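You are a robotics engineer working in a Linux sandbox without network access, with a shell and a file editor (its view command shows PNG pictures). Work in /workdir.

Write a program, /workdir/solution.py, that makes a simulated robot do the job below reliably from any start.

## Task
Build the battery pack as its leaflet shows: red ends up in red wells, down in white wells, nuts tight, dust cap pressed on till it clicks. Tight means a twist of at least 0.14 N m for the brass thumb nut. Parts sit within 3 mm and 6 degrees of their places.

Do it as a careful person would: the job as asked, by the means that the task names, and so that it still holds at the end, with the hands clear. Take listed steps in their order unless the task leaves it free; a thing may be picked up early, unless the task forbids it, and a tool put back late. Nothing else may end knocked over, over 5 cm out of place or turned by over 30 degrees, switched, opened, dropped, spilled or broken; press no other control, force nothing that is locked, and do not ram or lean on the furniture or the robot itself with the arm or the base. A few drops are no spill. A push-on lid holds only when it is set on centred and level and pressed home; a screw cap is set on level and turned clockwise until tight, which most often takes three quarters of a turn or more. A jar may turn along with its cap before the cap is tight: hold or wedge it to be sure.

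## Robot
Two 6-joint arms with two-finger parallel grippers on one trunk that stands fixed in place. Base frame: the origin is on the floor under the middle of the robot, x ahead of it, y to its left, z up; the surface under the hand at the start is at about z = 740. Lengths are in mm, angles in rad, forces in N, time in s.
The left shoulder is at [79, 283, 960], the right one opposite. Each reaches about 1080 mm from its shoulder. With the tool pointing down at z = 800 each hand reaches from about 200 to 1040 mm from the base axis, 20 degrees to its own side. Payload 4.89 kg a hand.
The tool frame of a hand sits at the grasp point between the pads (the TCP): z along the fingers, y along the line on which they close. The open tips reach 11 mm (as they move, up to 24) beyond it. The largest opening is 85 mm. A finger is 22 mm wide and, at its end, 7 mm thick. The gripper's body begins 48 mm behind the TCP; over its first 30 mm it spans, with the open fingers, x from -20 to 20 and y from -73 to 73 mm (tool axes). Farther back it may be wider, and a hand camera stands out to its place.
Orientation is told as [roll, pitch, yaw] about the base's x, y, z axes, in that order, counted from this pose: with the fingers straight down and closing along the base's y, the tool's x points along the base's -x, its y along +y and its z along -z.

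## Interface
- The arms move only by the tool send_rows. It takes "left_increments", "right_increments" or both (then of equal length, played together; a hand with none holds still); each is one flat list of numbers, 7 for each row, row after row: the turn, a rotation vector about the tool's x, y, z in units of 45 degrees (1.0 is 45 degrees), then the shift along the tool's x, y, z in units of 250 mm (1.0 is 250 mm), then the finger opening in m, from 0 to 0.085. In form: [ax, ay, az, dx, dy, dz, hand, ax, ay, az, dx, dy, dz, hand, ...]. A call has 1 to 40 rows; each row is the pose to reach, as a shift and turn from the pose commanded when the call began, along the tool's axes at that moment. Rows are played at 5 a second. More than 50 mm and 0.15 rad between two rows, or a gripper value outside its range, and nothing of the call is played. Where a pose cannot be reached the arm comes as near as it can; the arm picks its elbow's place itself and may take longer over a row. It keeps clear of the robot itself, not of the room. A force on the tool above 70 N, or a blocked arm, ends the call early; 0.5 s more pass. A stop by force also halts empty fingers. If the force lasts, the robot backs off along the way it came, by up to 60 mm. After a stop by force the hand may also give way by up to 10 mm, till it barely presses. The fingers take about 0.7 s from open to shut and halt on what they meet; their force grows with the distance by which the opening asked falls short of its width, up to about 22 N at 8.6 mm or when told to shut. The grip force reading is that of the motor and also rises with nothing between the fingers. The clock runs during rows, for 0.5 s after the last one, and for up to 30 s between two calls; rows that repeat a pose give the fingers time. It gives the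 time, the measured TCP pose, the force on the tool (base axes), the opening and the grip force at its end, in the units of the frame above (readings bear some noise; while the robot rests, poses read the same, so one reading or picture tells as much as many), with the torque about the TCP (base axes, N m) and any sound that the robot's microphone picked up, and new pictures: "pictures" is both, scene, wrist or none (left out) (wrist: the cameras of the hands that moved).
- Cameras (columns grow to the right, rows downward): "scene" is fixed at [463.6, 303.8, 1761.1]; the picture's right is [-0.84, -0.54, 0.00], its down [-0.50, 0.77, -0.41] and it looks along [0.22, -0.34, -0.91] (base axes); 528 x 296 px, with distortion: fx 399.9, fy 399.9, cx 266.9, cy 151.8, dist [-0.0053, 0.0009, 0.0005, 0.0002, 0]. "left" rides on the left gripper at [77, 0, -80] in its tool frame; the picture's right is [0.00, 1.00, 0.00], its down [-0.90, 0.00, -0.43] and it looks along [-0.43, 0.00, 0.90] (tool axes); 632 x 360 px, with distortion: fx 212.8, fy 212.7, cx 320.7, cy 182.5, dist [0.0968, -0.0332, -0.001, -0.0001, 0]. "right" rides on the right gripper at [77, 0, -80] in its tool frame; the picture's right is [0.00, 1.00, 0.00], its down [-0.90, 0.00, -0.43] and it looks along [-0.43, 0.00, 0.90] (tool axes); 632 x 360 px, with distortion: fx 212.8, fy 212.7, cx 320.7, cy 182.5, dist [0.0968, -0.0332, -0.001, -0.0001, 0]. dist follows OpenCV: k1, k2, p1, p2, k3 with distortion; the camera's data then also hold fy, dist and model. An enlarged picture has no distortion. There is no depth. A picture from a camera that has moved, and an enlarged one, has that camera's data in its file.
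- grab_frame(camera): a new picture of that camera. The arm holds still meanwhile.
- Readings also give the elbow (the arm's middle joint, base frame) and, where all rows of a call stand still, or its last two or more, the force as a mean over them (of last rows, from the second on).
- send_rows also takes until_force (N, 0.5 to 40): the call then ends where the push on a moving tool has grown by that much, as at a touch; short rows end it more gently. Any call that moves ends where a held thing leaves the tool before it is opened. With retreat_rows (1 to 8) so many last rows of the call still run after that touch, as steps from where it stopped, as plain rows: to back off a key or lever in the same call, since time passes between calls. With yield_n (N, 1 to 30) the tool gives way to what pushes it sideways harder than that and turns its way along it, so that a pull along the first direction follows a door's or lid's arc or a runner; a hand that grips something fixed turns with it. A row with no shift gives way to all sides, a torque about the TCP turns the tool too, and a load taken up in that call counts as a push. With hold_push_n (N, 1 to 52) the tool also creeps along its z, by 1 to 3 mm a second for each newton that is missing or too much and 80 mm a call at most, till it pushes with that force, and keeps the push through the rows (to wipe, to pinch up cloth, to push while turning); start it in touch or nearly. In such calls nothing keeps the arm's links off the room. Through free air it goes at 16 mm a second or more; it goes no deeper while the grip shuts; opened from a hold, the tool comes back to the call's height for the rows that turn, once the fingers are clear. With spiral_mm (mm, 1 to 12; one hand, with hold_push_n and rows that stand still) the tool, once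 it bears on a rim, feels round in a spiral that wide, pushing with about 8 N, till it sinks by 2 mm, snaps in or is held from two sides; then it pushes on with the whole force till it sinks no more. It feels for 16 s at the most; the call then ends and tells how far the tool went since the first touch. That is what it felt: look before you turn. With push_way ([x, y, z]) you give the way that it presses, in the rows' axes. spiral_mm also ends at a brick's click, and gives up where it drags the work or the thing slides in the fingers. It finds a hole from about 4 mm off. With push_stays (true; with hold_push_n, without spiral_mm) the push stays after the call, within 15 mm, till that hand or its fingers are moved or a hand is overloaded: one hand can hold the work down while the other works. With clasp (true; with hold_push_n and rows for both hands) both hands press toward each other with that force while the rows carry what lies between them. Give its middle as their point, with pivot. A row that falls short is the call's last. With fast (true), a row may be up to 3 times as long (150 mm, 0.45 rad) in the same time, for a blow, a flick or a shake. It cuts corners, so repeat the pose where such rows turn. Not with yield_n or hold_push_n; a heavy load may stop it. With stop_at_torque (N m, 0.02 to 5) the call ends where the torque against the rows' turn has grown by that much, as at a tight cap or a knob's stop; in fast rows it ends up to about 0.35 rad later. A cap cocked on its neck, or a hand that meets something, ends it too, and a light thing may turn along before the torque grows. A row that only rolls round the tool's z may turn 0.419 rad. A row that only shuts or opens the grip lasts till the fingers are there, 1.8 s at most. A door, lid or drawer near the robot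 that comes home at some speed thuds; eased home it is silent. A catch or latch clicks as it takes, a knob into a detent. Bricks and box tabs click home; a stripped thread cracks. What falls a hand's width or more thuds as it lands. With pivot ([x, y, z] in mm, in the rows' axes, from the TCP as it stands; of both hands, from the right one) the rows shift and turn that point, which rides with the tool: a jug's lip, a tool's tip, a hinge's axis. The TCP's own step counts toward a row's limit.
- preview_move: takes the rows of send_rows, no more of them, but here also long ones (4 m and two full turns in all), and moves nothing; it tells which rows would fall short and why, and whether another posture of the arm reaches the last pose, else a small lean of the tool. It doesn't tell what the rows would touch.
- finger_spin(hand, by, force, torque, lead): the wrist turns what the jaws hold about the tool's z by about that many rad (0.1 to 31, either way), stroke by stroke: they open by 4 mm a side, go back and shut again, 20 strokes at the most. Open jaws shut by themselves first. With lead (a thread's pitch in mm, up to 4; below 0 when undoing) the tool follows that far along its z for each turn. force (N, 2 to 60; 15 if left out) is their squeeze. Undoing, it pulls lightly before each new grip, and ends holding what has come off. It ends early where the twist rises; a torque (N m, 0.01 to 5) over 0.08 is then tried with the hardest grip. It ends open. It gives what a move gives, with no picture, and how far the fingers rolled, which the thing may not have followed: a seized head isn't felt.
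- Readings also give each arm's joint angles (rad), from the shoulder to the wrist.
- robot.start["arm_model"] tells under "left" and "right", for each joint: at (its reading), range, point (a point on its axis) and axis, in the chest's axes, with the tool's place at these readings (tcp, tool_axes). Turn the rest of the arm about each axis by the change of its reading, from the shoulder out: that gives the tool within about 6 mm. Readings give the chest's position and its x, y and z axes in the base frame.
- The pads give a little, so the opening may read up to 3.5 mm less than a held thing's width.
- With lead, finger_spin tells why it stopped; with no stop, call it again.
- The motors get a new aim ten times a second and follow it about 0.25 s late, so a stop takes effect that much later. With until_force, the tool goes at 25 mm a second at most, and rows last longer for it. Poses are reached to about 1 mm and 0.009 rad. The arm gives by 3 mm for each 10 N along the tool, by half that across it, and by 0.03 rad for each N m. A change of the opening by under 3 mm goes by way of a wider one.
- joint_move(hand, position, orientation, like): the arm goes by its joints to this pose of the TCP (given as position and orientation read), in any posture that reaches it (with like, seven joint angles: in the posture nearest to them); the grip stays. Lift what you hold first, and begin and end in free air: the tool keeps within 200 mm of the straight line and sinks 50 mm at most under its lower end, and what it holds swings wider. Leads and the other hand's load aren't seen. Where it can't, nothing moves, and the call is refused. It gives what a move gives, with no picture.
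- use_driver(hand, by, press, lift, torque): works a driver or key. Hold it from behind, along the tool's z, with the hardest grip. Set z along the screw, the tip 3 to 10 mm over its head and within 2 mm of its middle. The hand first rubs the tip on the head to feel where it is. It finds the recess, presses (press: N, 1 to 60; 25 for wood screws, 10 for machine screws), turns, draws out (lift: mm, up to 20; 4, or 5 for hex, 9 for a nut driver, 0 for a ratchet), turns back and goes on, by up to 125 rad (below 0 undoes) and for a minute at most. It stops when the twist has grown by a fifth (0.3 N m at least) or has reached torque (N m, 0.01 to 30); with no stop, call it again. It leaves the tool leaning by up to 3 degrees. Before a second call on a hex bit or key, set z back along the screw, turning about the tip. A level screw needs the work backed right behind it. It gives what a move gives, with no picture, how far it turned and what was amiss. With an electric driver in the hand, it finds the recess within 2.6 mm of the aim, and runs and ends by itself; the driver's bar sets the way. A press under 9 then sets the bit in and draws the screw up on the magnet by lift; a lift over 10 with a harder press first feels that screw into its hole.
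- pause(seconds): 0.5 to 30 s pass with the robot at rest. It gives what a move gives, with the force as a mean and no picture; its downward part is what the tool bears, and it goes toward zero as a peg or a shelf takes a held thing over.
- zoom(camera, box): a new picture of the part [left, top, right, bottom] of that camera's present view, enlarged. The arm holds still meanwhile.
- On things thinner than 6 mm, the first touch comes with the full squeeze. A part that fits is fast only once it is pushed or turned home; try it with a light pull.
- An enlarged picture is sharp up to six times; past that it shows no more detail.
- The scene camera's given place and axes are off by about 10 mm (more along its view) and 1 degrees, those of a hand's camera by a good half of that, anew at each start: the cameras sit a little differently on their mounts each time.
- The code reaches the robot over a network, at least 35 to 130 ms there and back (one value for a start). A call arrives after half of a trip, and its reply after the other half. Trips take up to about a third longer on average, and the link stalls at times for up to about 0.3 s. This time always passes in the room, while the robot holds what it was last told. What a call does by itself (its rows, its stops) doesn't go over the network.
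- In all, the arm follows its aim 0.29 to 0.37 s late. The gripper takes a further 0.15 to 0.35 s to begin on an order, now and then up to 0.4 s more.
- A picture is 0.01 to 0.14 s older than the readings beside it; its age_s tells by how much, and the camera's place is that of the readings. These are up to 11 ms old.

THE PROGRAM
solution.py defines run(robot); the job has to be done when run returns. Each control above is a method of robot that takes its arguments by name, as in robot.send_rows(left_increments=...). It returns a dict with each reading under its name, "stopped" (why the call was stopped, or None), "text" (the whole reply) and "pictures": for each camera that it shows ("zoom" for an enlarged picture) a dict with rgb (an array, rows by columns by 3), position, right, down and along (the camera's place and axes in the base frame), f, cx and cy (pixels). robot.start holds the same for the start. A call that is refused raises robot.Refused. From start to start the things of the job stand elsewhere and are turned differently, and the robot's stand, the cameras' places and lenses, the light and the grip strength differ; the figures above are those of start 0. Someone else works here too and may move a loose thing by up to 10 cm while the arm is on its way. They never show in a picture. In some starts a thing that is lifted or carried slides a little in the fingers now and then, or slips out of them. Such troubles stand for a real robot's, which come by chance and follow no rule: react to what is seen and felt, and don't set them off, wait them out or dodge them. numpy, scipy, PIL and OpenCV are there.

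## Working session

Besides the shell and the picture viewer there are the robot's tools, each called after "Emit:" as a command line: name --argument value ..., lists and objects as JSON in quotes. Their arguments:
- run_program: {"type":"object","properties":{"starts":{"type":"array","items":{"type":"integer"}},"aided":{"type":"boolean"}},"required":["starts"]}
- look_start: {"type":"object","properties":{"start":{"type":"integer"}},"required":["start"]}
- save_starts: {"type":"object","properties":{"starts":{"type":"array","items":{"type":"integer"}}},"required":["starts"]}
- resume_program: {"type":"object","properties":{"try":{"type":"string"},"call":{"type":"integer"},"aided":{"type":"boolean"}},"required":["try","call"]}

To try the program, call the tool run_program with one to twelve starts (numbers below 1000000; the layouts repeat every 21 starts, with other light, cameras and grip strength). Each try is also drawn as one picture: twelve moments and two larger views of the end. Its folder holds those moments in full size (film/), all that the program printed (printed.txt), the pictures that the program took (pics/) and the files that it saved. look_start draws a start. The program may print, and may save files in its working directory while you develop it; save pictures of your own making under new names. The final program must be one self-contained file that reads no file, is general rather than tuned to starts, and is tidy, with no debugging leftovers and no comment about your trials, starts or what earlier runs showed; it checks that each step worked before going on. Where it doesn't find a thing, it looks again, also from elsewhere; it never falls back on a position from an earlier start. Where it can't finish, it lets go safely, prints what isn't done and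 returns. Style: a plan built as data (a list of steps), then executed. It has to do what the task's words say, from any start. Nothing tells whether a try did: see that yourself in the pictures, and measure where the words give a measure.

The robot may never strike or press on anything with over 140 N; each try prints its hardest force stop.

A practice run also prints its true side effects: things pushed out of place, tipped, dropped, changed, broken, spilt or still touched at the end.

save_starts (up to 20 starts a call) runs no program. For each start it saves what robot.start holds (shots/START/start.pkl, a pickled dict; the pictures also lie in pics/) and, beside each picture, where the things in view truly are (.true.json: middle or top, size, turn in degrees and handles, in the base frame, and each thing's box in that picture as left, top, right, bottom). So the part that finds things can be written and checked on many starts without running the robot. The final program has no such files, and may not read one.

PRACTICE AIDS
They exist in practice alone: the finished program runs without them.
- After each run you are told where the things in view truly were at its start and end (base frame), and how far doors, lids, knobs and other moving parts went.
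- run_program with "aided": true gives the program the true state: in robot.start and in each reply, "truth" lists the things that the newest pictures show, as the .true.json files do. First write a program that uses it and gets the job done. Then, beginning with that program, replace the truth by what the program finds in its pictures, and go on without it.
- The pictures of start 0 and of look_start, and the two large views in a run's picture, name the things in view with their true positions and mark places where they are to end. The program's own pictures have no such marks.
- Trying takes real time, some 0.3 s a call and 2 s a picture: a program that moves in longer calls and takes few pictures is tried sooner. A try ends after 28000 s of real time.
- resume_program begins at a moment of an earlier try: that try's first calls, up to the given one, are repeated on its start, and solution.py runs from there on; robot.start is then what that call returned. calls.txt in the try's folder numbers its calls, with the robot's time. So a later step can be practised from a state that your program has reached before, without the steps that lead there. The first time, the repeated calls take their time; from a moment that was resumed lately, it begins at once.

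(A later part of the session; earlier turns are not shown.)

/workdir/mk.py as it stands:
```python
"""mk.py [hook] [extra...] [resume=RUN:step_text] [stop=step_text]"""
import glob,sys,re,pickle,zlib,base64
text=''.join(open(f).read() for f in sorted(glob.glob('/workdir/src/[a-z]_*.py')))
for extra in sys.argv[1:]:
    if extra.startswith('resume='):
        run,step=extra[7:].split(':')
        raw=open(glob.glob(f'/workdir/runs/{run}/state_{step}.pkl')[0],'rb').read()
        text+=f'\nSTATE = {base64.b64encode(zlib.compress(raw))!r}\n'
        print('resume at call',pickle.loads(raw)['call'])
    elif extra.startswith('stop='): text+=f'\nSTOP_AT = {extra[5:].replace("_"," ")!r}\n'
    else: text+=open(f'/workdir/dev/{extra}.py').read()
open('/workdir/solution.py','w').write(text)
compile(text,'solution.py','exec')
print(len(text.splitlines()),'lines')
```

View /workdir/v/a.png

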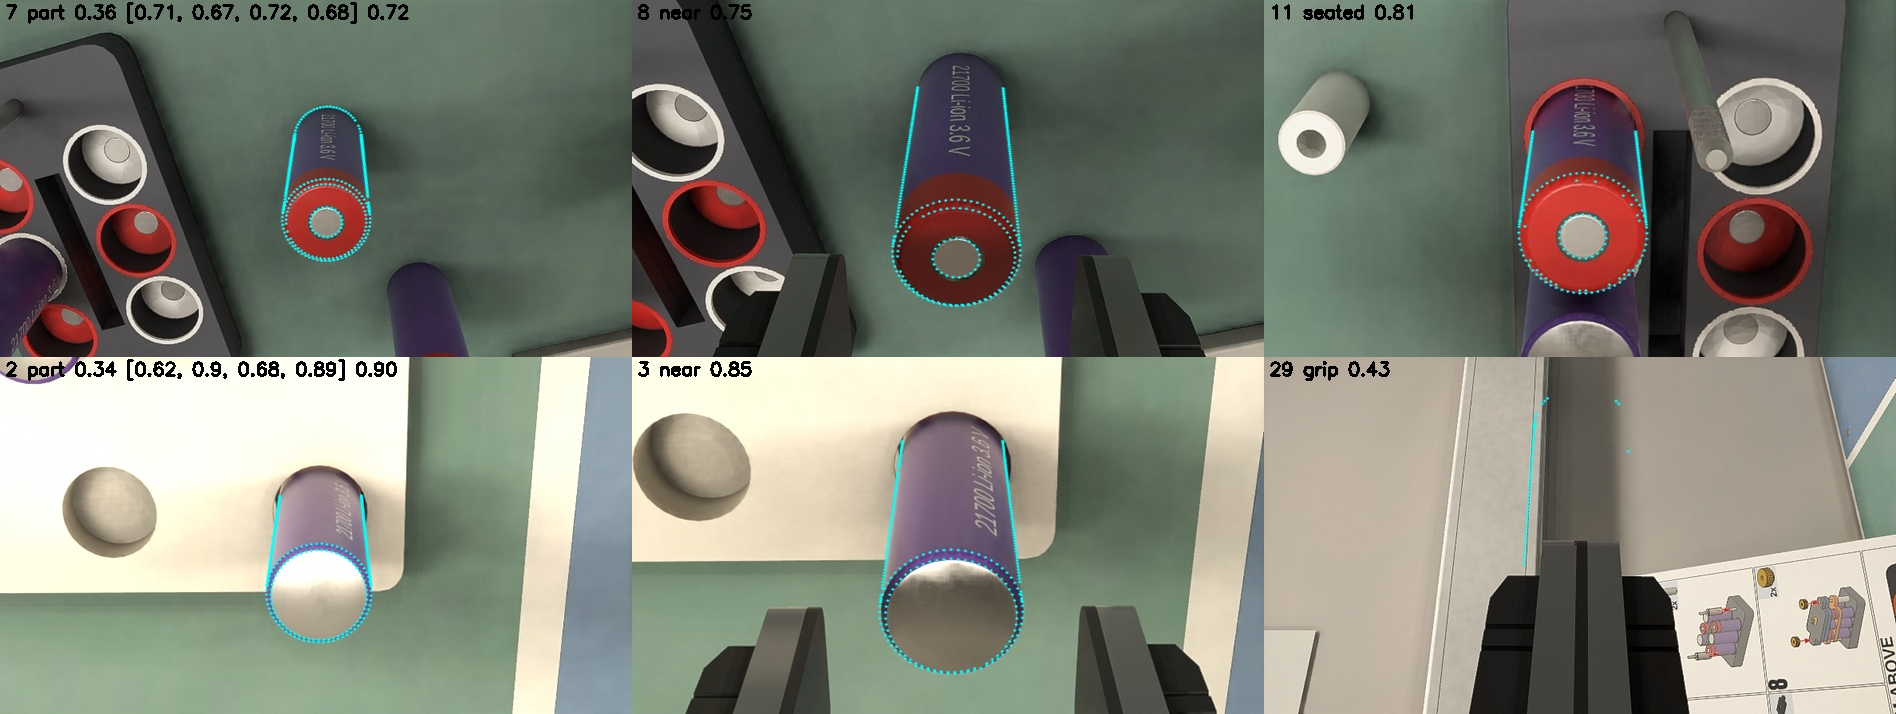

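```bash
cd /workdir && ls && wc -l src/*.py dev/*.py mk.py
```

```text
dev
mk.py
mont.py
pics
runs
shots
solution.py
src
start0
v
  286 src/a_shapes.py
  392 src/b_vision.py
  163 src/c_hands.py
  245 src/d_bench.py
  302 src/e_skills.py
   67 src/f_plan.py
   11 dev/backside.py
   88 dev/explore1.py
   30 dev/g1.py
   41 dev/g2.py
   19 dev/g3.py
   73 dev/geo.py
  107 dev/hook.py
   50 dev/lib.py
   26 dev/t1.py
   22 dev/t2.py
   31 dev/t3.py
   14 dev/t4.py
   14 mk.py
 1981 total
```

```bash
cd /workdir && cat src/a_shapes.py
```

```text
"""Builds the battery pack that the leaflet shows.

The hand cameras survey the table and calibrate themselves on the pack case. Every part is then
found by its colours, measured by fitting its outline to an enlarged picture, measured again in
the fingers, set in its place with a force-guarded move and checked there.
Lengths are in mm, angles in rad, forces in N; poses are 4 x 4 matrices.
"""
import itertools
from dataclasses import dataclass, field, replace
from functools import cached_property, lru_cache

import cv2
import numpy as np
from scipy import fft
from scipy.optimize import least_squares
from scipy.spatial.transform import Rotation

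TABLE = 740.0


class Trouble(Exception):
    """An attempt did not work; the step may be tried again."""


# ---------------------------------------------------------------- poses

def pose(position=(0, 0, 0), turn=(0, 0, 0)):
    result = np.eye(4)
    result[:3, :3] = cv2.Rodrigues(np.array(turn, float))[0]
    result[:3, 3] = position
    return result


def shift(x=0.0, y=0.0, z=0.0):
    return pose((x, y, z))


def spin(angle):
    return pose(turn=(0, 0, angle))


def inverse(frame):
    return np.linalg.inv(frame)


def carry(frame, points):
    return np.asarray(points, float) @ frame[:3, :3].T + frame[:3, 3]


def turn_of(frame):
    return Rotation.from_matrix(frame[:3, :3]).as_rotvec()


def heading(frame):
    return np.arctan2(frame[1, 0], frame[0, 0])


def tilt(frame):
    return np.arccos(np.clip(frame[2, 2], -1, 1))


def wrap(angle, period=2 * np.pi):
    return (angle + period / 2) % period - period / 2


def nearest_turn(frame, like, period):
    """The pose, turned about its own z by whole periods (0: freely) to be most like the other."""
    angle = heading(inverse(frame) @ like)
    return frame @ spin(angle - wrap(angle, period) if period else angle)


def apart(a, b):
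    """The level distance between two poses."""
    return np.linalg.norm(a[:2, 3] - b[:2, 3])


DOWN = pose(turn=(0, np.pi, 0))


def tool_pose(position, yaw=0.0, lean=0.0):
    """Fingers down, turned by yaw, their tips leaning away from the hand camera by lean."""
    return shift(*position) @ spin(yaw) @ pose(turn=(0, -lean, 0)) @ DOWN


def yaw_of(tool):
    return np.arctan2(-tool[0, 1], tool[1, 1])


# ---------------------------------------------------------------- shapes

@dataclass(frozen=True)
class Prism:
    """An upright prism on a rounded rectangle. One that is not solid is a hole or a marking."""
    hx: float
    hy: float
    corner: float
    z0: float
    z1: float
    colour: str = ''
    x: float = 0.0
    y: float = 0.0
    solid: bool = True

    def distance(self, points):
        """The signed distance from the prism's wall, seen from above."""
        dx = np.abs(points[..., 0] - self.x) - self.hx + self.corner
        dy = np.abs(points[..., 1] - self.y) - self.hy + self.corner
        return (np.hypot(np.maximum(dx, 0), np.maximum(dy, 0))
                + np.minimum(np.maximum(dx, dy), 0) - self.corner)

    @cached_property
    def contour(self):
        arcs = []
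        for k, (sx, sy) in enumerate([(1, 1), (-1, 1), (-1, -1), (1, -1)]):
            angle = (k + np.linspace(0, 1, 25)) * np.pi / 2
            arcs.append(np.c_[self.x + sx * (self.hx - self.corner) + self.corner * np.cos(angle),
                              self.y + sy * (self.hy - self.corner) + self.corner * np.sin(angle)])
        return np.vstack(arcs + [arcs[0][:1]])

    def outline(self, z, spacing):
        """Evenly spaced points round the prism at height z, and their tangents."""
        run = np.r_[0, np.cumsum(np.linalg.norm(np.diff(self.contour, axis=0), axis=1) + 1e-9)]
        count = max(16, int(run[-1] / spacing))
        where = (np.arange(count) + 0.5) * run[-1] / count

        def at(s):
            return np.c_[np.interp(s, run, self.contour[:, 0]),
                         np.interp(s, run, self.contour[:, 1]), np.full(count, float(z))]
        tangents = at(where + 0.2) - at(where - 0.2)
        return at(where), tangents / np.linalg.norm(tangents, axis=1)[:, None]

    def flanks(self, eye, spacing):
        """The two upright lines in which the prism's wall ends for an eye at this point."""
        rays = self.contour - eye[:2]
        ahead = np.array([self.x, self.y]) - eye[:2]
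        angles = np.arctan2(rays @ [-ahead[1], ahead[0]], rays @ ahead)
        heights = np.arange(self.z0 + spacing, self.z1 - spacing / 2, spacing)
        points = np.array([[*self.contour[k], z] for k in (angles.argmin(), angles.argmax())
                           for z in heights]).reshape(-1, 3)
        return points, np.tile([0.0, 0.0, 1.0], (len(points), 1))

    def hides(self, points, eye, margin):
        """Which of the points lie behind the prism, grown by margin, for an eye at this point."""
        rays = eye - points
        rise = np.where(np.abs(rays[:, 2]) < 1e-6, 1e-6, rays[:, 2])
        ends = np.sort([(self.z0 - margin - points[:, 2]) / rise,
                        (self.z1 + margin - points[:, 2]) / rise], axis=0).clip(0, 1)
        level = rays[:, :2]
        square = (level ** 2).sum(1) + 1e-9
        nearest = (([self.x, self.y] - points[:, :2]) * level).sum(1) / square
        span = np.hypot(self.hx, self.hy) / np.sqrt(square)
        along = np.clip(nearest + np.linspace(-1, 1, 13)[:, None] * span, *ends)
        inside = self.distance(points[:, :2] + along[..., None] * level) < margin
        return inside.any(0) & (ends[1] > ends[0])


def rod(radius, z0, z1, colour='', x=0.0, y=0.0):
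    return Prism(radius, radius, radius, z0, z1, colour, x, y)


def mark(hx, hy, corner, z, colour='', x=0.0, y=0.0):
    return Prism(hx, hy, corner, z, z, colour, x, y, solid=False)


def spot(radius, z, colour='', x=0.0, y=0.0):
    return mark(radius, radius, radius, z, colour, x, y)


@dataclass(frozen=True, eq=False)
class Shape:
    """A part, with its origin in the middle of its foot; later prisms paint over earlier ones."""
    name: str
    prisms: tuple
    levels: tuple = ()          # heights at which its colours are looked for
    period: float = np.pi       # turn after which it looks the same; 0 for a round part
    spacing: float = 1.0        # between the points of its edges

    @cached_property
    def solids(self):
        return [p for p in self.prisms if p.solid]

    @cached_property
    def height(self):
        return max(p.z1 for p in self.prisms)

    @cached_property
    def radius(self):
        return max(np.linalg.norm(p.contour, axis=1).max() for p in self.prisms)

    def outlines(self, end):
        found = []
        for prism in self.prisms if end == 'z1' else self.solids:
            z = getattr(prism, end)
            points, tangents = prism.outline(z, self.spacing)
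            free = np.ones(len(points), bool)
            for other in self.solids:
                if prism.solid and other is not prism and other.z0 <= z <= other.z1:
                    free &= other.distance(points) > -0.05
            found.append((points[free], tangents[free]))
        return found

    @cached_property
    def rims(self):
        return self.outlines('z1')

    @cached_property
    def feet(self):
        return self.outlines('z0')

    def edges(self, eye, feet=False):
        """Points and tangents of the edges that the shape shows to an eye in its own frame."""
        lines = self.rims + (self.feet if feet else [])
        lines += [p.flanks(eye, self.spacing) for p in self.solids
                  if p.z1 - p.z0 > 10 and p.distance(eye) > 5]
        points, tangents = (np.vstack(column) for column in zip(*lines))
        seen = np.ones(len(points), bool)
        for prism in self.solids:
            seen &= ~prism.hides(points, eye, -0.2)
        return points[seen], tangents[seen]

    def paint(self, points, z):
        """The colours at these points of the shape's section at height z."""
        colours = np.full(points.shape[:-1], '', object)
        for prism in self.prisms:
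            if prism.z0 <= z <= prism.z1:
                colours[prism.distance(points) < 0] = prism.colour
        return colours

    def distance(self, points):
        """How far these points of its own frame are from the shape or the space under it."""
        return np.min([np.maximum(p.distance(points), points[..., 2] - p.z1)
                       for p in self.solids], axis=0)


WELLS = [(x, y) for y in (18.0, -18.0) for x in (0.0, 25.0, -25.0)]
STUDS = (48.0, -48.0)
HOLDER_FLOOR, LEAFLET_SLOPE, LEAFLET_TOP = 5.0, 2.2, 285.0
DECK, WELL_FLOOR, SLOT_FLOOR, STUD_TOP = 20.0, 5.0, 5.0, 107.0


def plate(hx, hy, colour):
    """A flat part with an ear for each stud."""
    return (Prism(hx, hy, 8, 0, 8, colour), Prism(58, 11, 9, 0, 8, colour),
            *(spot(3, 8, '', x) for x in STUDS))


CASE = Shape('pack case', (
    Prism(59, 33, 8, 0, DECK, 'dark'), mark(26.55, 4.05, 0.1, DECK, 'dark'),
    *(spot(r, DECK, 'well', x, y) for x, y in WELLS for r in (12.15, 10.8)),
    *(rod(2.47, DECK, STUD_TOP - 2, '', x) for x in STUDS)), (DECK,), spacing=2.0)
CELL_RED_UP = Shape('cell', (rod(10.47, 1, 69, 'purple'), spot(9.55, 70, 'red'), spot(3.82, 70)),
                    (25, 50, 70), 0)
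CELL_RED_DOWN = Shape('cell', (rod(10.47, 1, 69, 'purple'), spot(9.55, 70, 'white')), (25, 50, 70), 0)
BOARD = Shape('monitor board', (Prism(26, 3.5, 0.7, 0, 64, 'green'),), (18, 64), spacing=1.5)
SLEEVE = Shape('sleeve', (rod(6.5, 0, 32, 'white'), spot(2.85, 32)), (10, 22, 32), 0, 0.7)
GRID = Shape('cell grid', (*plate(40, 32.5, 'orange'), mark(27.1, 4.4, 0.1, 8),
                           *(spot(11.5, 8, '', x, y) for x, y in WELLS)), (8,), spacing=2.0)
CONTACTS = Shape('contact board', (*plate(38, 29, 'blue'),
                                   *(mark(5, 23, 0.1, 8, '', x) for x in (-25, 0, 25))),
                 (8,), spacing=1.5)
LID = Shape('lid', (*plate(38, 29, 'dark'), Prism(8, 4.5, 2, 8, 17, 'yellow'),
                    *(spot(1.75, 17, 'yellow', x) for x in (-3.6, 3.6))), (8,), spacing=1.5)
NUT = Shape('thumb nut', (rod(10.7, 0, 12, 'yellow'), spot(2.73, 12)), (12,), 0, 0.8)
CAP = Shape('dust cap', (Prism(11.5, 8, 3, 0, 14, 'red'),), (5, 13), spacing=0.8)


def tip_reach(gap):
    """How far the finger tips stand beyond the TCP at this opening."""
    return np.sqrt(56.8 ** 2 - (gap / 2 - 5.4) ** 2) - 32.3


@lru_cache
def gripper(gap):
    """The fingers, their links, the body and the camera of a hand, in its tool frame."""
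    tip, y = tip_reach(gap), gap / 2
    prisms = [rod(39, -200, -88), Prism(20, 72, 3, -90, tip - 72),
              Prism(10, 21, 1, -125, -83, x=-48)]
    for side in (1, -1):
        prisms += [Prism(11, 3.5, 1, tip - 38, tip, y=side * (y + 3.5)),
                   Prism(7.5, 3.5, 1, tip - 38, tip - 6, y=side * (y + 10)),
                   Prism(14, 10, 1, tip - 48, tip - 37, y=side * (y + 10)),
                   Prism(18, 22, 1, tip - 72, tip - 46, y=side * (0.8 * y + 24))]
    return Shape('hand', tuple(prisms), spacing=7.0)


CAMERA_BODY = Prism(28, 15, 2, -115, -72, x=68)
```

```bash
cd /workdir && cat src/b_vision.py
```

```text
# ---------------------------------------------------------------- pictures

MAT_TINT = np.array([0.80, 1.0, 0.85], np.float32)


class Camera:
    """What is learnt about a hand camera: the error of its mount and how it sees the green mat."""

    def __init__(self, picture):
        self.focal, self.centre = picture['f'], np.array([picture['cx'], picture['cy']])
        self.size = np.array(picture['rgb'].shape[1::-1])
        self.error = np.eye(4)
        self.mat = MAT_TINT * 140
        self.offsets = []

    def box_round(self, points):
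        """The part of the camera's picture that holds these points of the tool frame."""
        local = carry(inverse(self.mount), points)
        rays = (local[:, :2] / np.maximum(local[:, 2:], 1)).clip(-1.5, 1.5)
        square = (rays ** 2).sum(1, keepdims=True).clip(0, 1.5)
        pixels = self.focal * rays * (1 + 0.097 * square - 0.033 * square ** 2) + self.centre
        low, high = pixels.min(0), pixels.max(0)
        size = self.size * np.clip(((high - low) / self.size).max(), 1 / 6, 1)
        corner = ((low + high - size) / 2).clip(0, self.size - size)
        return [*corner, *(corner + size)]

    def learn_tint(self, views):
        pixels = np.vstack([view.rgb[::4, ::4].reshape(-1, 3) for view in views])
        hue, saturation, value = cv2.cvtColor(pixels[None] / np.float32(255), cv2.COLOR_RGB2HSV)[0].T
        mat = (hue > 70) & (hue < 180) & (saturation > 0.08) & (saturation < 0.45) & (value > 0.2)
        if mat.sum() > 500:
            self.mat = np.median(pixels[mat], axis=0).astype(np.float32)
        for view in views:
            view.__dict__.pop('colours', None)

    @property
    def mount(self):
        """The camera's pose in the tool frame."""
        first = self.offsets[0]
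        rest = [inverse(first) @ offset for offset in self.offsets]
        return first @ pose(np.mean([r[:3, 3] for r in rest], axis=0),
                            np.mean([turn_of(r) for r in rest], axis=0)) @ self.error


def camera_pose(picture):
    axes = np.array([picture['right'], picture['down'], picture['along']], float).T
    return pose(picture['position'], Rotation.from_matrix(axes).as_rotvec())


class View:
    """An enlarged picture of a hand camera, with the fingers that stand in it."""

    def __init__(self, picture, camera, tool, gap):
        self.rgb = np.ascontiguousarray(picture['rgb'])
        self.focal = picture['f']
        self.centre = np.array([picture['cx'], picture['cy']])
        self.told = camera_pose(picture)
        self.camera = camera
        self.fingers = gripper(gap)
        camera.offsets.append(inverse(tool) @ self.told)

    @property
    def frame(self):
        return self.told @ self.camera.error

    @cached_property
    def tool(self):
        return self.frame @ inverse(self.camera.mount)

    def project(self, points, frame=np.eye(4)):
        """The pixels of points that are given in this frame."""
        local = carry(inverse(self.frame) @ frame, points)
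        return self.focal * local[..., :2] / np.maximum(local[..., 2:], 1) + self.centre

    def inside(self, pixels, border=4):
        size = np.array(self.rgb.shape[1::-1])
        return ((pixels > border) & (pixels < size - 1 - border)).all(-1)

    def unhidden(self, points, frame, others=()):
        """Which points of this frame no finger and none of the other (shape, pose) pairs hide."""
        seen = self.inside(self.project(points, frame))
        for shape, place in [(self.fingers, self.tool), *others]:
            local = carry(inverse(place) @ frame, points)
            eye = (inverse(place) @ self.frame)[:3, 3]
            for prism in shape.solids:
                seen &= ~prism.hides(local, eye, 0.6)
        return seen

    @cached_property
    def smooth(self):
        return cv2.GaussianBlur(np.sqrt(self.rgb / np.float32(255)), (0, 0), 0.8)

    @cached_property
    def colours(self):
        """Masks of the colours that matter, judged against the look of the mat."""
        rgb = cv2.GaussianBlur(self.rgb, (0, 0), 0.6) * (MAT_TINT / self.camera.mat)
        hue, sat, value = cv2.split(cv2.cvtColor(rgb.astype(np.float32), cv2.COLOR_RGB2HSV))
        greenish = (hue > 95) & (hue < 175)
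        bluish = (hue > 190) & (hue < 236)
        masks = {
            'red': ((hue > 335) | (hue < 12)) & (sat > 0.25) & (value > 0.35),
            'orange': (hue >= 12) & (hue < 36) & (sat > 0.33) & (value > 0.5),
            'yellow': (hue < 70) & (((hue >= 34) & (sat > 0.33) & (value > 0.3))
                                    | ((hue > 44) & (sat > 0.17) & (value > 1.4))),
            'green': greenish & (sat > 0.38),
            'blue': bluish & (sat > 0.25) & (sat + value / 2 > 1.03) & (value > 0.6),
            'purple': (hue >= 238) & (hue < 320) & (sat > 0.18),
            'white': (sat < 0.15) & (value > 0.95),
            'pale': (sat < 0.25) & (value > 0.8),
            'dark': (value < 0.9) & ((sat < 0.1) | (~greenish & (sat < 0.2)) | (value < 0.25)),
            'mat': greenish & (sat > 0.11) & (sat < 0.38) & (value > 0.3)}
        masks['floor'] = masks['mat'] | (bluish & (sat > 0.17) & (value > 0.3) & ~masks['blue'])
        masks['well'] = masks['red'] | masks['white']
        return {name: mask.astype(np.uint8) * 255 for name, mask in masks.items()}

    @cached_property
    def open_pixels(self):
        """A mask of where no finger stands in the picture."""
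        mask = np.full(self.rgb.shape[:2], 255, np.uint8)
        for prism in self.fingers.solids[3:]:
            corners = [[*xy, z] for xy in prism.contour[::12] for z in (prism.z0, prism.z1)]
            hull = cv2.convexHull(self.project(corners, self.tool).clip(-9e3, 9e3).astype(np.int32))
            cv2.fillConvexPoly(mask, hull, 0)
        return cv2.erode(mask, np.ones((9, 9), np.uint8))

    def share(self, colour, points, frame):
        """How many of these points show this colour, as a share of those in the picture."""
        pixels = self.project(points, frame)
        u, v = np.round(pixels[self.inside(pixels)]).astype(int).T
        return self.colours[colour][v, u].mean() / 255 if len(u) else 0.0


# ---------------------------------------------------------------- fitting outlines

@dataclass
class Fit:
    pose: np.ndarray
    support: float      # share of the expected edge points at which the pictures show an edge
    count: int          # of expected edge points
    matches: list


def expected_edges(view, shape, frame, others, feet):
    """The edge points that a view should show of a shape, their pixels and their normals there."""
    points, tangents = shape.edges((inverse(frame) @ view.frame)[:3, 3], feet)
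    seen = view.unhidden(points, frame, others)
    points, tangents = points[seen], tangents[seen]
    pixels = view.project(points, frame)
    along = view.project(points + 0.1 * tangents, frame) - pixels
    along /= np.linalg.norm(along, axis=1)[:, None] + 1e-9
    return points, pixels, np.c_[along[:, 1], -along[:, 0]]


def nearest_edges(view, pixels, normals, reach):
    """How far along each normal the picture's edge lies, and whether there is one."""
    steps = np.arange(-np.ceil(reach) - 1, np.ceil(reach) + 1.1, 0.5)
    profile = 0
    for aside in (-1.5, 0, 1.5):
        at = (pixels[:, None] + steps[:, None] * normals[:, None]
              + aside * (normals[:, ::-1] * [1, -1])[:, None]).astype(np.float32)
        profile += cv2.remap(view.smooth, at, None, cv2.INTER_LINEAR,
                             borderMode=cv2.BORDER_REPLICATE) / 3
    slope = np.linalg.norm(profile[:, 2:] - profile[:, :-2], axis=2)
    before, here, after, steps = slope[:, :-2], slope[:, 1:-1], slope[:, 2:], steps[2:-2]
    peaks = here * (here >= before) * (here >= after)
    best = np.argmax(np.sqrt(peaks) * np.exp(-(steps / reach) ** 2), axis=1)
    a, b, c, peak = (values[np.arange(len(best)), best] for values in (before, here, after, peaks))
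    offset = steps[best] + 0.25 * np.clip((a - c) / np.minimum(a - 2 * b + c, -1e-9), -2, 2)
    return offset, peak > 0.012


def search(view, shape, frame, spans, others=(), feet=False):
    """The pose near frame at which the shape's edges meet most edges of the picture.

    spans gives (half range, step) for some of the six motions x, y, z and the turns about them.
    """
    points, pixels, normals = expected_edges(view, shape, frame, others, feet)
    if len(points) < 12:
        return frame
    pick = np.linspace(0, len(points) - 1, min(len(points), 220)).astype(int)
    points, normals = points[pick], normals[pick].astype(np.float32)
    scale = view.focal / np.linalg.norm(frame[:3, 3] - view.frame[:3, 3])
    blur = max(0.8, 0.3 * scale * min(step for k, (_, step) in spans.items() if k < 3))
    image = cv2.GaussianBlur(view.smooth, (0, 0), blur)
    du, dv = (cv2.Sobel(image, cv2.CV_32F, *order) * blur / 8 for order in ((1, 0), (0, 1)))
    tensor = np.dstack([(du * du).sum(2), 2 * (du * dv).sum(2), (dv * dv).sum(2)])
    weights = np.c_[normals[:, 0] ** 2, normals[:, 0] * normals[:, 1], normals[:, 1] ** 2]
    axes = [np.linspace(-spans[k][0], spans[k][0], 2 * round(spans[k][0] / spans[k][1]) + 1)
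            if k in spans else [0.0] for k in range(6)]
    shifts = np.array(list(itertools.product(*axes[:3])))
    middle = np.array([0, 0, shape.height / 2])
    best, best_score = frame, -1
    for turn in itertools.product(*axes[3:]):
        turned = pose(middle, turn) @ pose(-middle)
        at = view.project(carry(turned, points) + shifts[:, None], frame).astype(np.float32)
        across = (cv2.remap(tensor, at, None, cv2.INTER_LINEAR) * weights).sum(2).clip(0)
        scores = (across / (across + 0.02 ** 2)).mean(1)
        if scores.max() > best_score:
            best, best_score = frame @ pose(shifts[scores.argmax()]) @ turned, scores.max()
    return best


def refine(views, shape, frame, sigmas, others=(), feet=False, reach=1.2):
    """Fits a shape's edges to the views; sigmas tell how free each of its six motions is."""
    sigmas, motion = np.array(sigmas, float), np.zeros(6)
    matches, count, good = [], 0, 0

    def moved(by):
        return frame @ pose(by[:3], by[3:])

    def misfit(by):
        return np.concatenate([((view.project(points, moved(by)) - pixels) * normals).sum(1) / scale
                               for view, points, pixels, normals, scale in matches])

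    for width in (reach, 0.6 * reach, 0.4, 0.35):
        matches, count = [], 0
        for view in views:
            points, pixels, normals = expected_edges(view, shape, moved(motion), others, feet)
            if len(points):
                scale = view.focal / np.linalg.norm(frame[:3, 3] - view.frame[:3, 3])
                offset, found = nearest_edges(view, pixels, normals, max(2.0, width * scale))
                pixels = pixels + offset[:, None] * normals
                matches.append((view, points[found], pixels[found], normals[found], scale))
                count += len(points)
        if sum(len(match[1]) for match in matches) < 12:
            return Fit(frame, 0.0, count, [])
        for _ in range(4):
            errors = misfit(motion)
            slopes = np.array([misfit(motion + 0.01 * step) - errors
                               for step in np.diag(sigmas)]).T / 0.01
            weights = 1 / (1 + (3 * errors / width) ** 2) / 0.4 ** 2
            motion -= sigmas * np.linalg.solve(slopes.T * weights @ slopes + np.eye(6),
                                               slopes.T * weights @ errors + motion / sigmas)
        good = (np.abs(misfit(motion)) < 0.3).sum()
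    return Fit(moved(motion), good / count, count, matches)


FIXED = 1e-4
ON_TABLE = (5, 5, FIXED, FIXED, FIXED, 0.2)
FREE = (10, 10, 10, 0.1, 0.1, 0.2)


def calibrate(views, guesses):
    """Finds the error of a camera's mount from its views of the case, and the case's pose."""
    camera = views[0].camera
    fits = []
    for view, guess in zip(views, guesses):
        guess = search(view, CASE, guess, {0: (7.5, 1.5), 1: (7.5, 1.5), 2: (16, 4), 5: (0.12, 0.03)})
        fits.append(refine([view], CASE, refine([view], CASE, guess, FREE, reach=2.0).pose, FREE))
    if min(fit.support for fit in fits) < 0.5:
        raise Trouble('the case is not clear in every picture')
    case = guesses[0]
    values = np.r_[camera.error[:3, 3], turn_of(camera.error), case[:2, 3], heading(case)]

    def apply(values):
        camera.error = pose(values[:3], values[3:6])
        return pose((*values[6:8], TABLE), (0, 0, values[8]))

    def misfit(values):
        place = apply(values)
        return np.concatenate([((view.project(points, place) - pixels) * normals).sum(1) / scale
                               for fit in fits for view, points, pixels, normals, scale in fit.matches])

    values = least_squares(misfit, values, x_scale='jac').x
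    values = least_squares(misfit, values, x_scale='jac', loss='cauchy', f_scale=0.2).x
    error = np.median(np.abs(misfit(values)))
    case = apply(values)
    for view in views:
        view.__dict__.pop('tool', None)
    if error > 0.25:
        camera.error = np.eye(4)
        raise Trouble('the pictures of the case do not agree')
    return case


# ---------------------------------------------------------------- searching the table

class Chart:
    """Views laid over a level grid, to find parts by their colours and to tell where it is free."""

    def __init__(self, views, middle, half, step=2.0):
        self.views, self.step = views, step
        self.corner = np.array(middle, float) - half
        self.shape = tuple((np.ones(2) * half * 2 / step).astype(int))
        self.places = self.corner + step * np.moveaxis(np.indices(self.shape), 0, -1)
        self.cache = {}

    def lay(self, view, mask, z):
        """A mask of a view as it falls on the level z over the table; rows run along x."""
        plane = np.array([[0, self.step, self.corner[0]], [self.step, 0, self.corner[1]],
                          [0, 0, TABLE + z], [0, 0, 1]])
        lens = np.array([[view.focal, 0, view.centre[0]], [0, view.focal, view.centre[1]], [0, 0, 1]])
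        mapping = lens @ (inverse(view.frame) @ plane)[:3]
        laid = cv2.warpPerspective(mask, mapping, self.shape[::-1],
                                   flags=cv2.INTER_LINEAR | cv2.WARP_INVERSE_MAP)
        rows, columns = np.ogrid[:self.shape[0], :self.shape[1]]
        ahead = mapping[2, 0] * columns + mapping[2, 1] * rows + mapping[2, 2] > 0
        return laid * ahead / np.float32(255)

    def share(self, colour, z):
        """For each place at this level, the share of the views that show the colour there."""
        if (colour, z) not in self.cache:
            votes = sum(self.lay(view, view.open_pixels & view.colours[colour] if colour
                                 else view.open_pixels, z) for view in self.views)
            self.cache[colour, z] = votes / np.maximum(self.share('', z), 1) if colour else votes
        return self.cache[colour, z]

    def patches(self, colour, z, length):
        """Where the views agree on a colour, without the tape and other lines of this length."""
        share, line = self.share(colour, z), np.ones((int(length / self.step) | 1, 1), np.uint8)
        lines = np.maximum(*(cv2.morphologyEx(share, cv2.MORPH_OPEN, k) for k in (line, line.T)))
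        return (share - lines) ** 1.5

    def seen_through(self, colours, z):
        """Where, at this level, some view looks through to one of these colours."""
        found = np.zeros(self.shape, bool)
        for view in self.views:
            mask = np.bitwise_or.reduce([view.colours[colour] for colour in colours])
            mask = cv2.erode(mask & view.open_pixels, np.ones((3, 3), np.uint8))
            found |= self.lay(view, mask, z) > 0.6
        return found

    def covers(self, places):
        return ((places >= self.corner) & (places <= self.places[-1, -1])).all(-1)

    def taken_from(self, other, values):
        """The values of another chart at this chart's places."""
        index = np.round((self.places - other.corner) / other.step).astype(int)
        return values[tuple(np.moveaxis(index.clip(0, np.array(other.shape) - 1), -1, 0))]

    def opened(self, mask, size):
        """The mask without what is narrower than size."""
        square = np.ones((int(size / self.step) | 1,) * 2, np.uint8)
        return cv2.morphologyEx(mask.astype(np.uint8), cv2.MORPH_OPEN, square) > 0

    def mat(self):
        """Where the green mat lies."""
        green = self.opened(self.share('mat', 0) > 0.5, 40).astype(np.uint8)
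        outlines = cv2.findContours(green, cv2.RETR_EXTERNAL, cv2.CHAIN_APPROX_SIMPLE)[0]
        if not outlines:
            raise Trouble('the green mat is not in view')
        left, top, width, height = cv2.boundingRect(max(outlines, key=cv2.contourArea))
        green[:] = 0
        green[top:top + height, left:left + width] = 1
        return green > 0

    def relief(self):
        """How high things stand at each place, and where the leaning leaflets are."""
        covered = ~self.opened(self.share('floor', 0) > 0.45, 24)
        leaflets = self.opened(covered, 170) & (self.places[..., 0] > 550)
        standing = self.opened(self.share('floor', 0) < 0.4, 28)
        standing |= ~self.seen_through(['floor', 'pale'], 0)
        heights = np.zeros(self.shape)
        for z in range(10, 120, 10):
            heights[standing] = z
            standing &= ~self.seen_through(['floor'] if z < 20 else ['floor', 'pale'], z)
        depth = np.zeros(self.shape[1])
        for row, leaning in zip(heights, leaflets):
            depth = (depth + self.step) * leaning
            row[leaning] = np.minimum(LEAFLET_SLOPE * depth, LEAFLET_TOP)[leaning]
        return heights, leaflets

    def find(self, shape, most, allowed=True, near=None):
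        """The places that look most like the shape, best first, as (score, pose)."""
        half = int((shape.radius + 7) / self.step)
        axis = np.arange(half, -half - 1, -1) * self.step
        grid = np.dstack([*np.meshgrid(axis, axis, indexing='ij'), np.zeros((len(axis),) * 2)])
        size = [fft.next_fast_len(length + 2 * half, True) for length in self.shape]
        layers = {(colour, z): fft.rfft2(self.patches(colour, z, 3 * shape.radius + 45), size)
                  for z in shape.levels for colour in set(shape.paint(grid, z).flat) - {''}}
        best, best_yaw = np.full(self.shape, -1.0), np.zeros(self.shape)
        for yaw in np.arange(0, shape.period, min(0.2, 7 / shape.radius)) if shape.period else [0]:
            local = carry(spin(-yaw), grid)
            close, spectrum = shape.distance(local) < 7, 0
            for (colour, z), layer in layers.items():
                own = shape.paint(local, z) == colour
                kernel = own / own.sum() - (close & ~own) / (close & ~own).sum()
                spectrum = spectrum + layer * fft.rfft2(np.float32(kernel / len(layers)), size)
            score = fft.irfft2(spectrum, size)[half:, half:][:self.shape[0], :self.shape[1]]
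            best_yaw[score > best] = yaw
            best = np.maximum(best, score)
        if near:
            allowed = allowed & (np.linalg.norm(self.places - near[0][:2, 3], axis=2) < near[1])
        best = np.where(allowed, best, -1)
        found = []
        for _ in range(most):
            at = np.unravel_index(best.argmax(), best.shape)
            found.append((best[at], pose((*self.places[at], TABLE), (0, 0, best_yaw[at]))))
            best[np.linalg.norm(self.places - self.places[at], axis=2) < max(shape.radius, 20)] = -1
        return found
```

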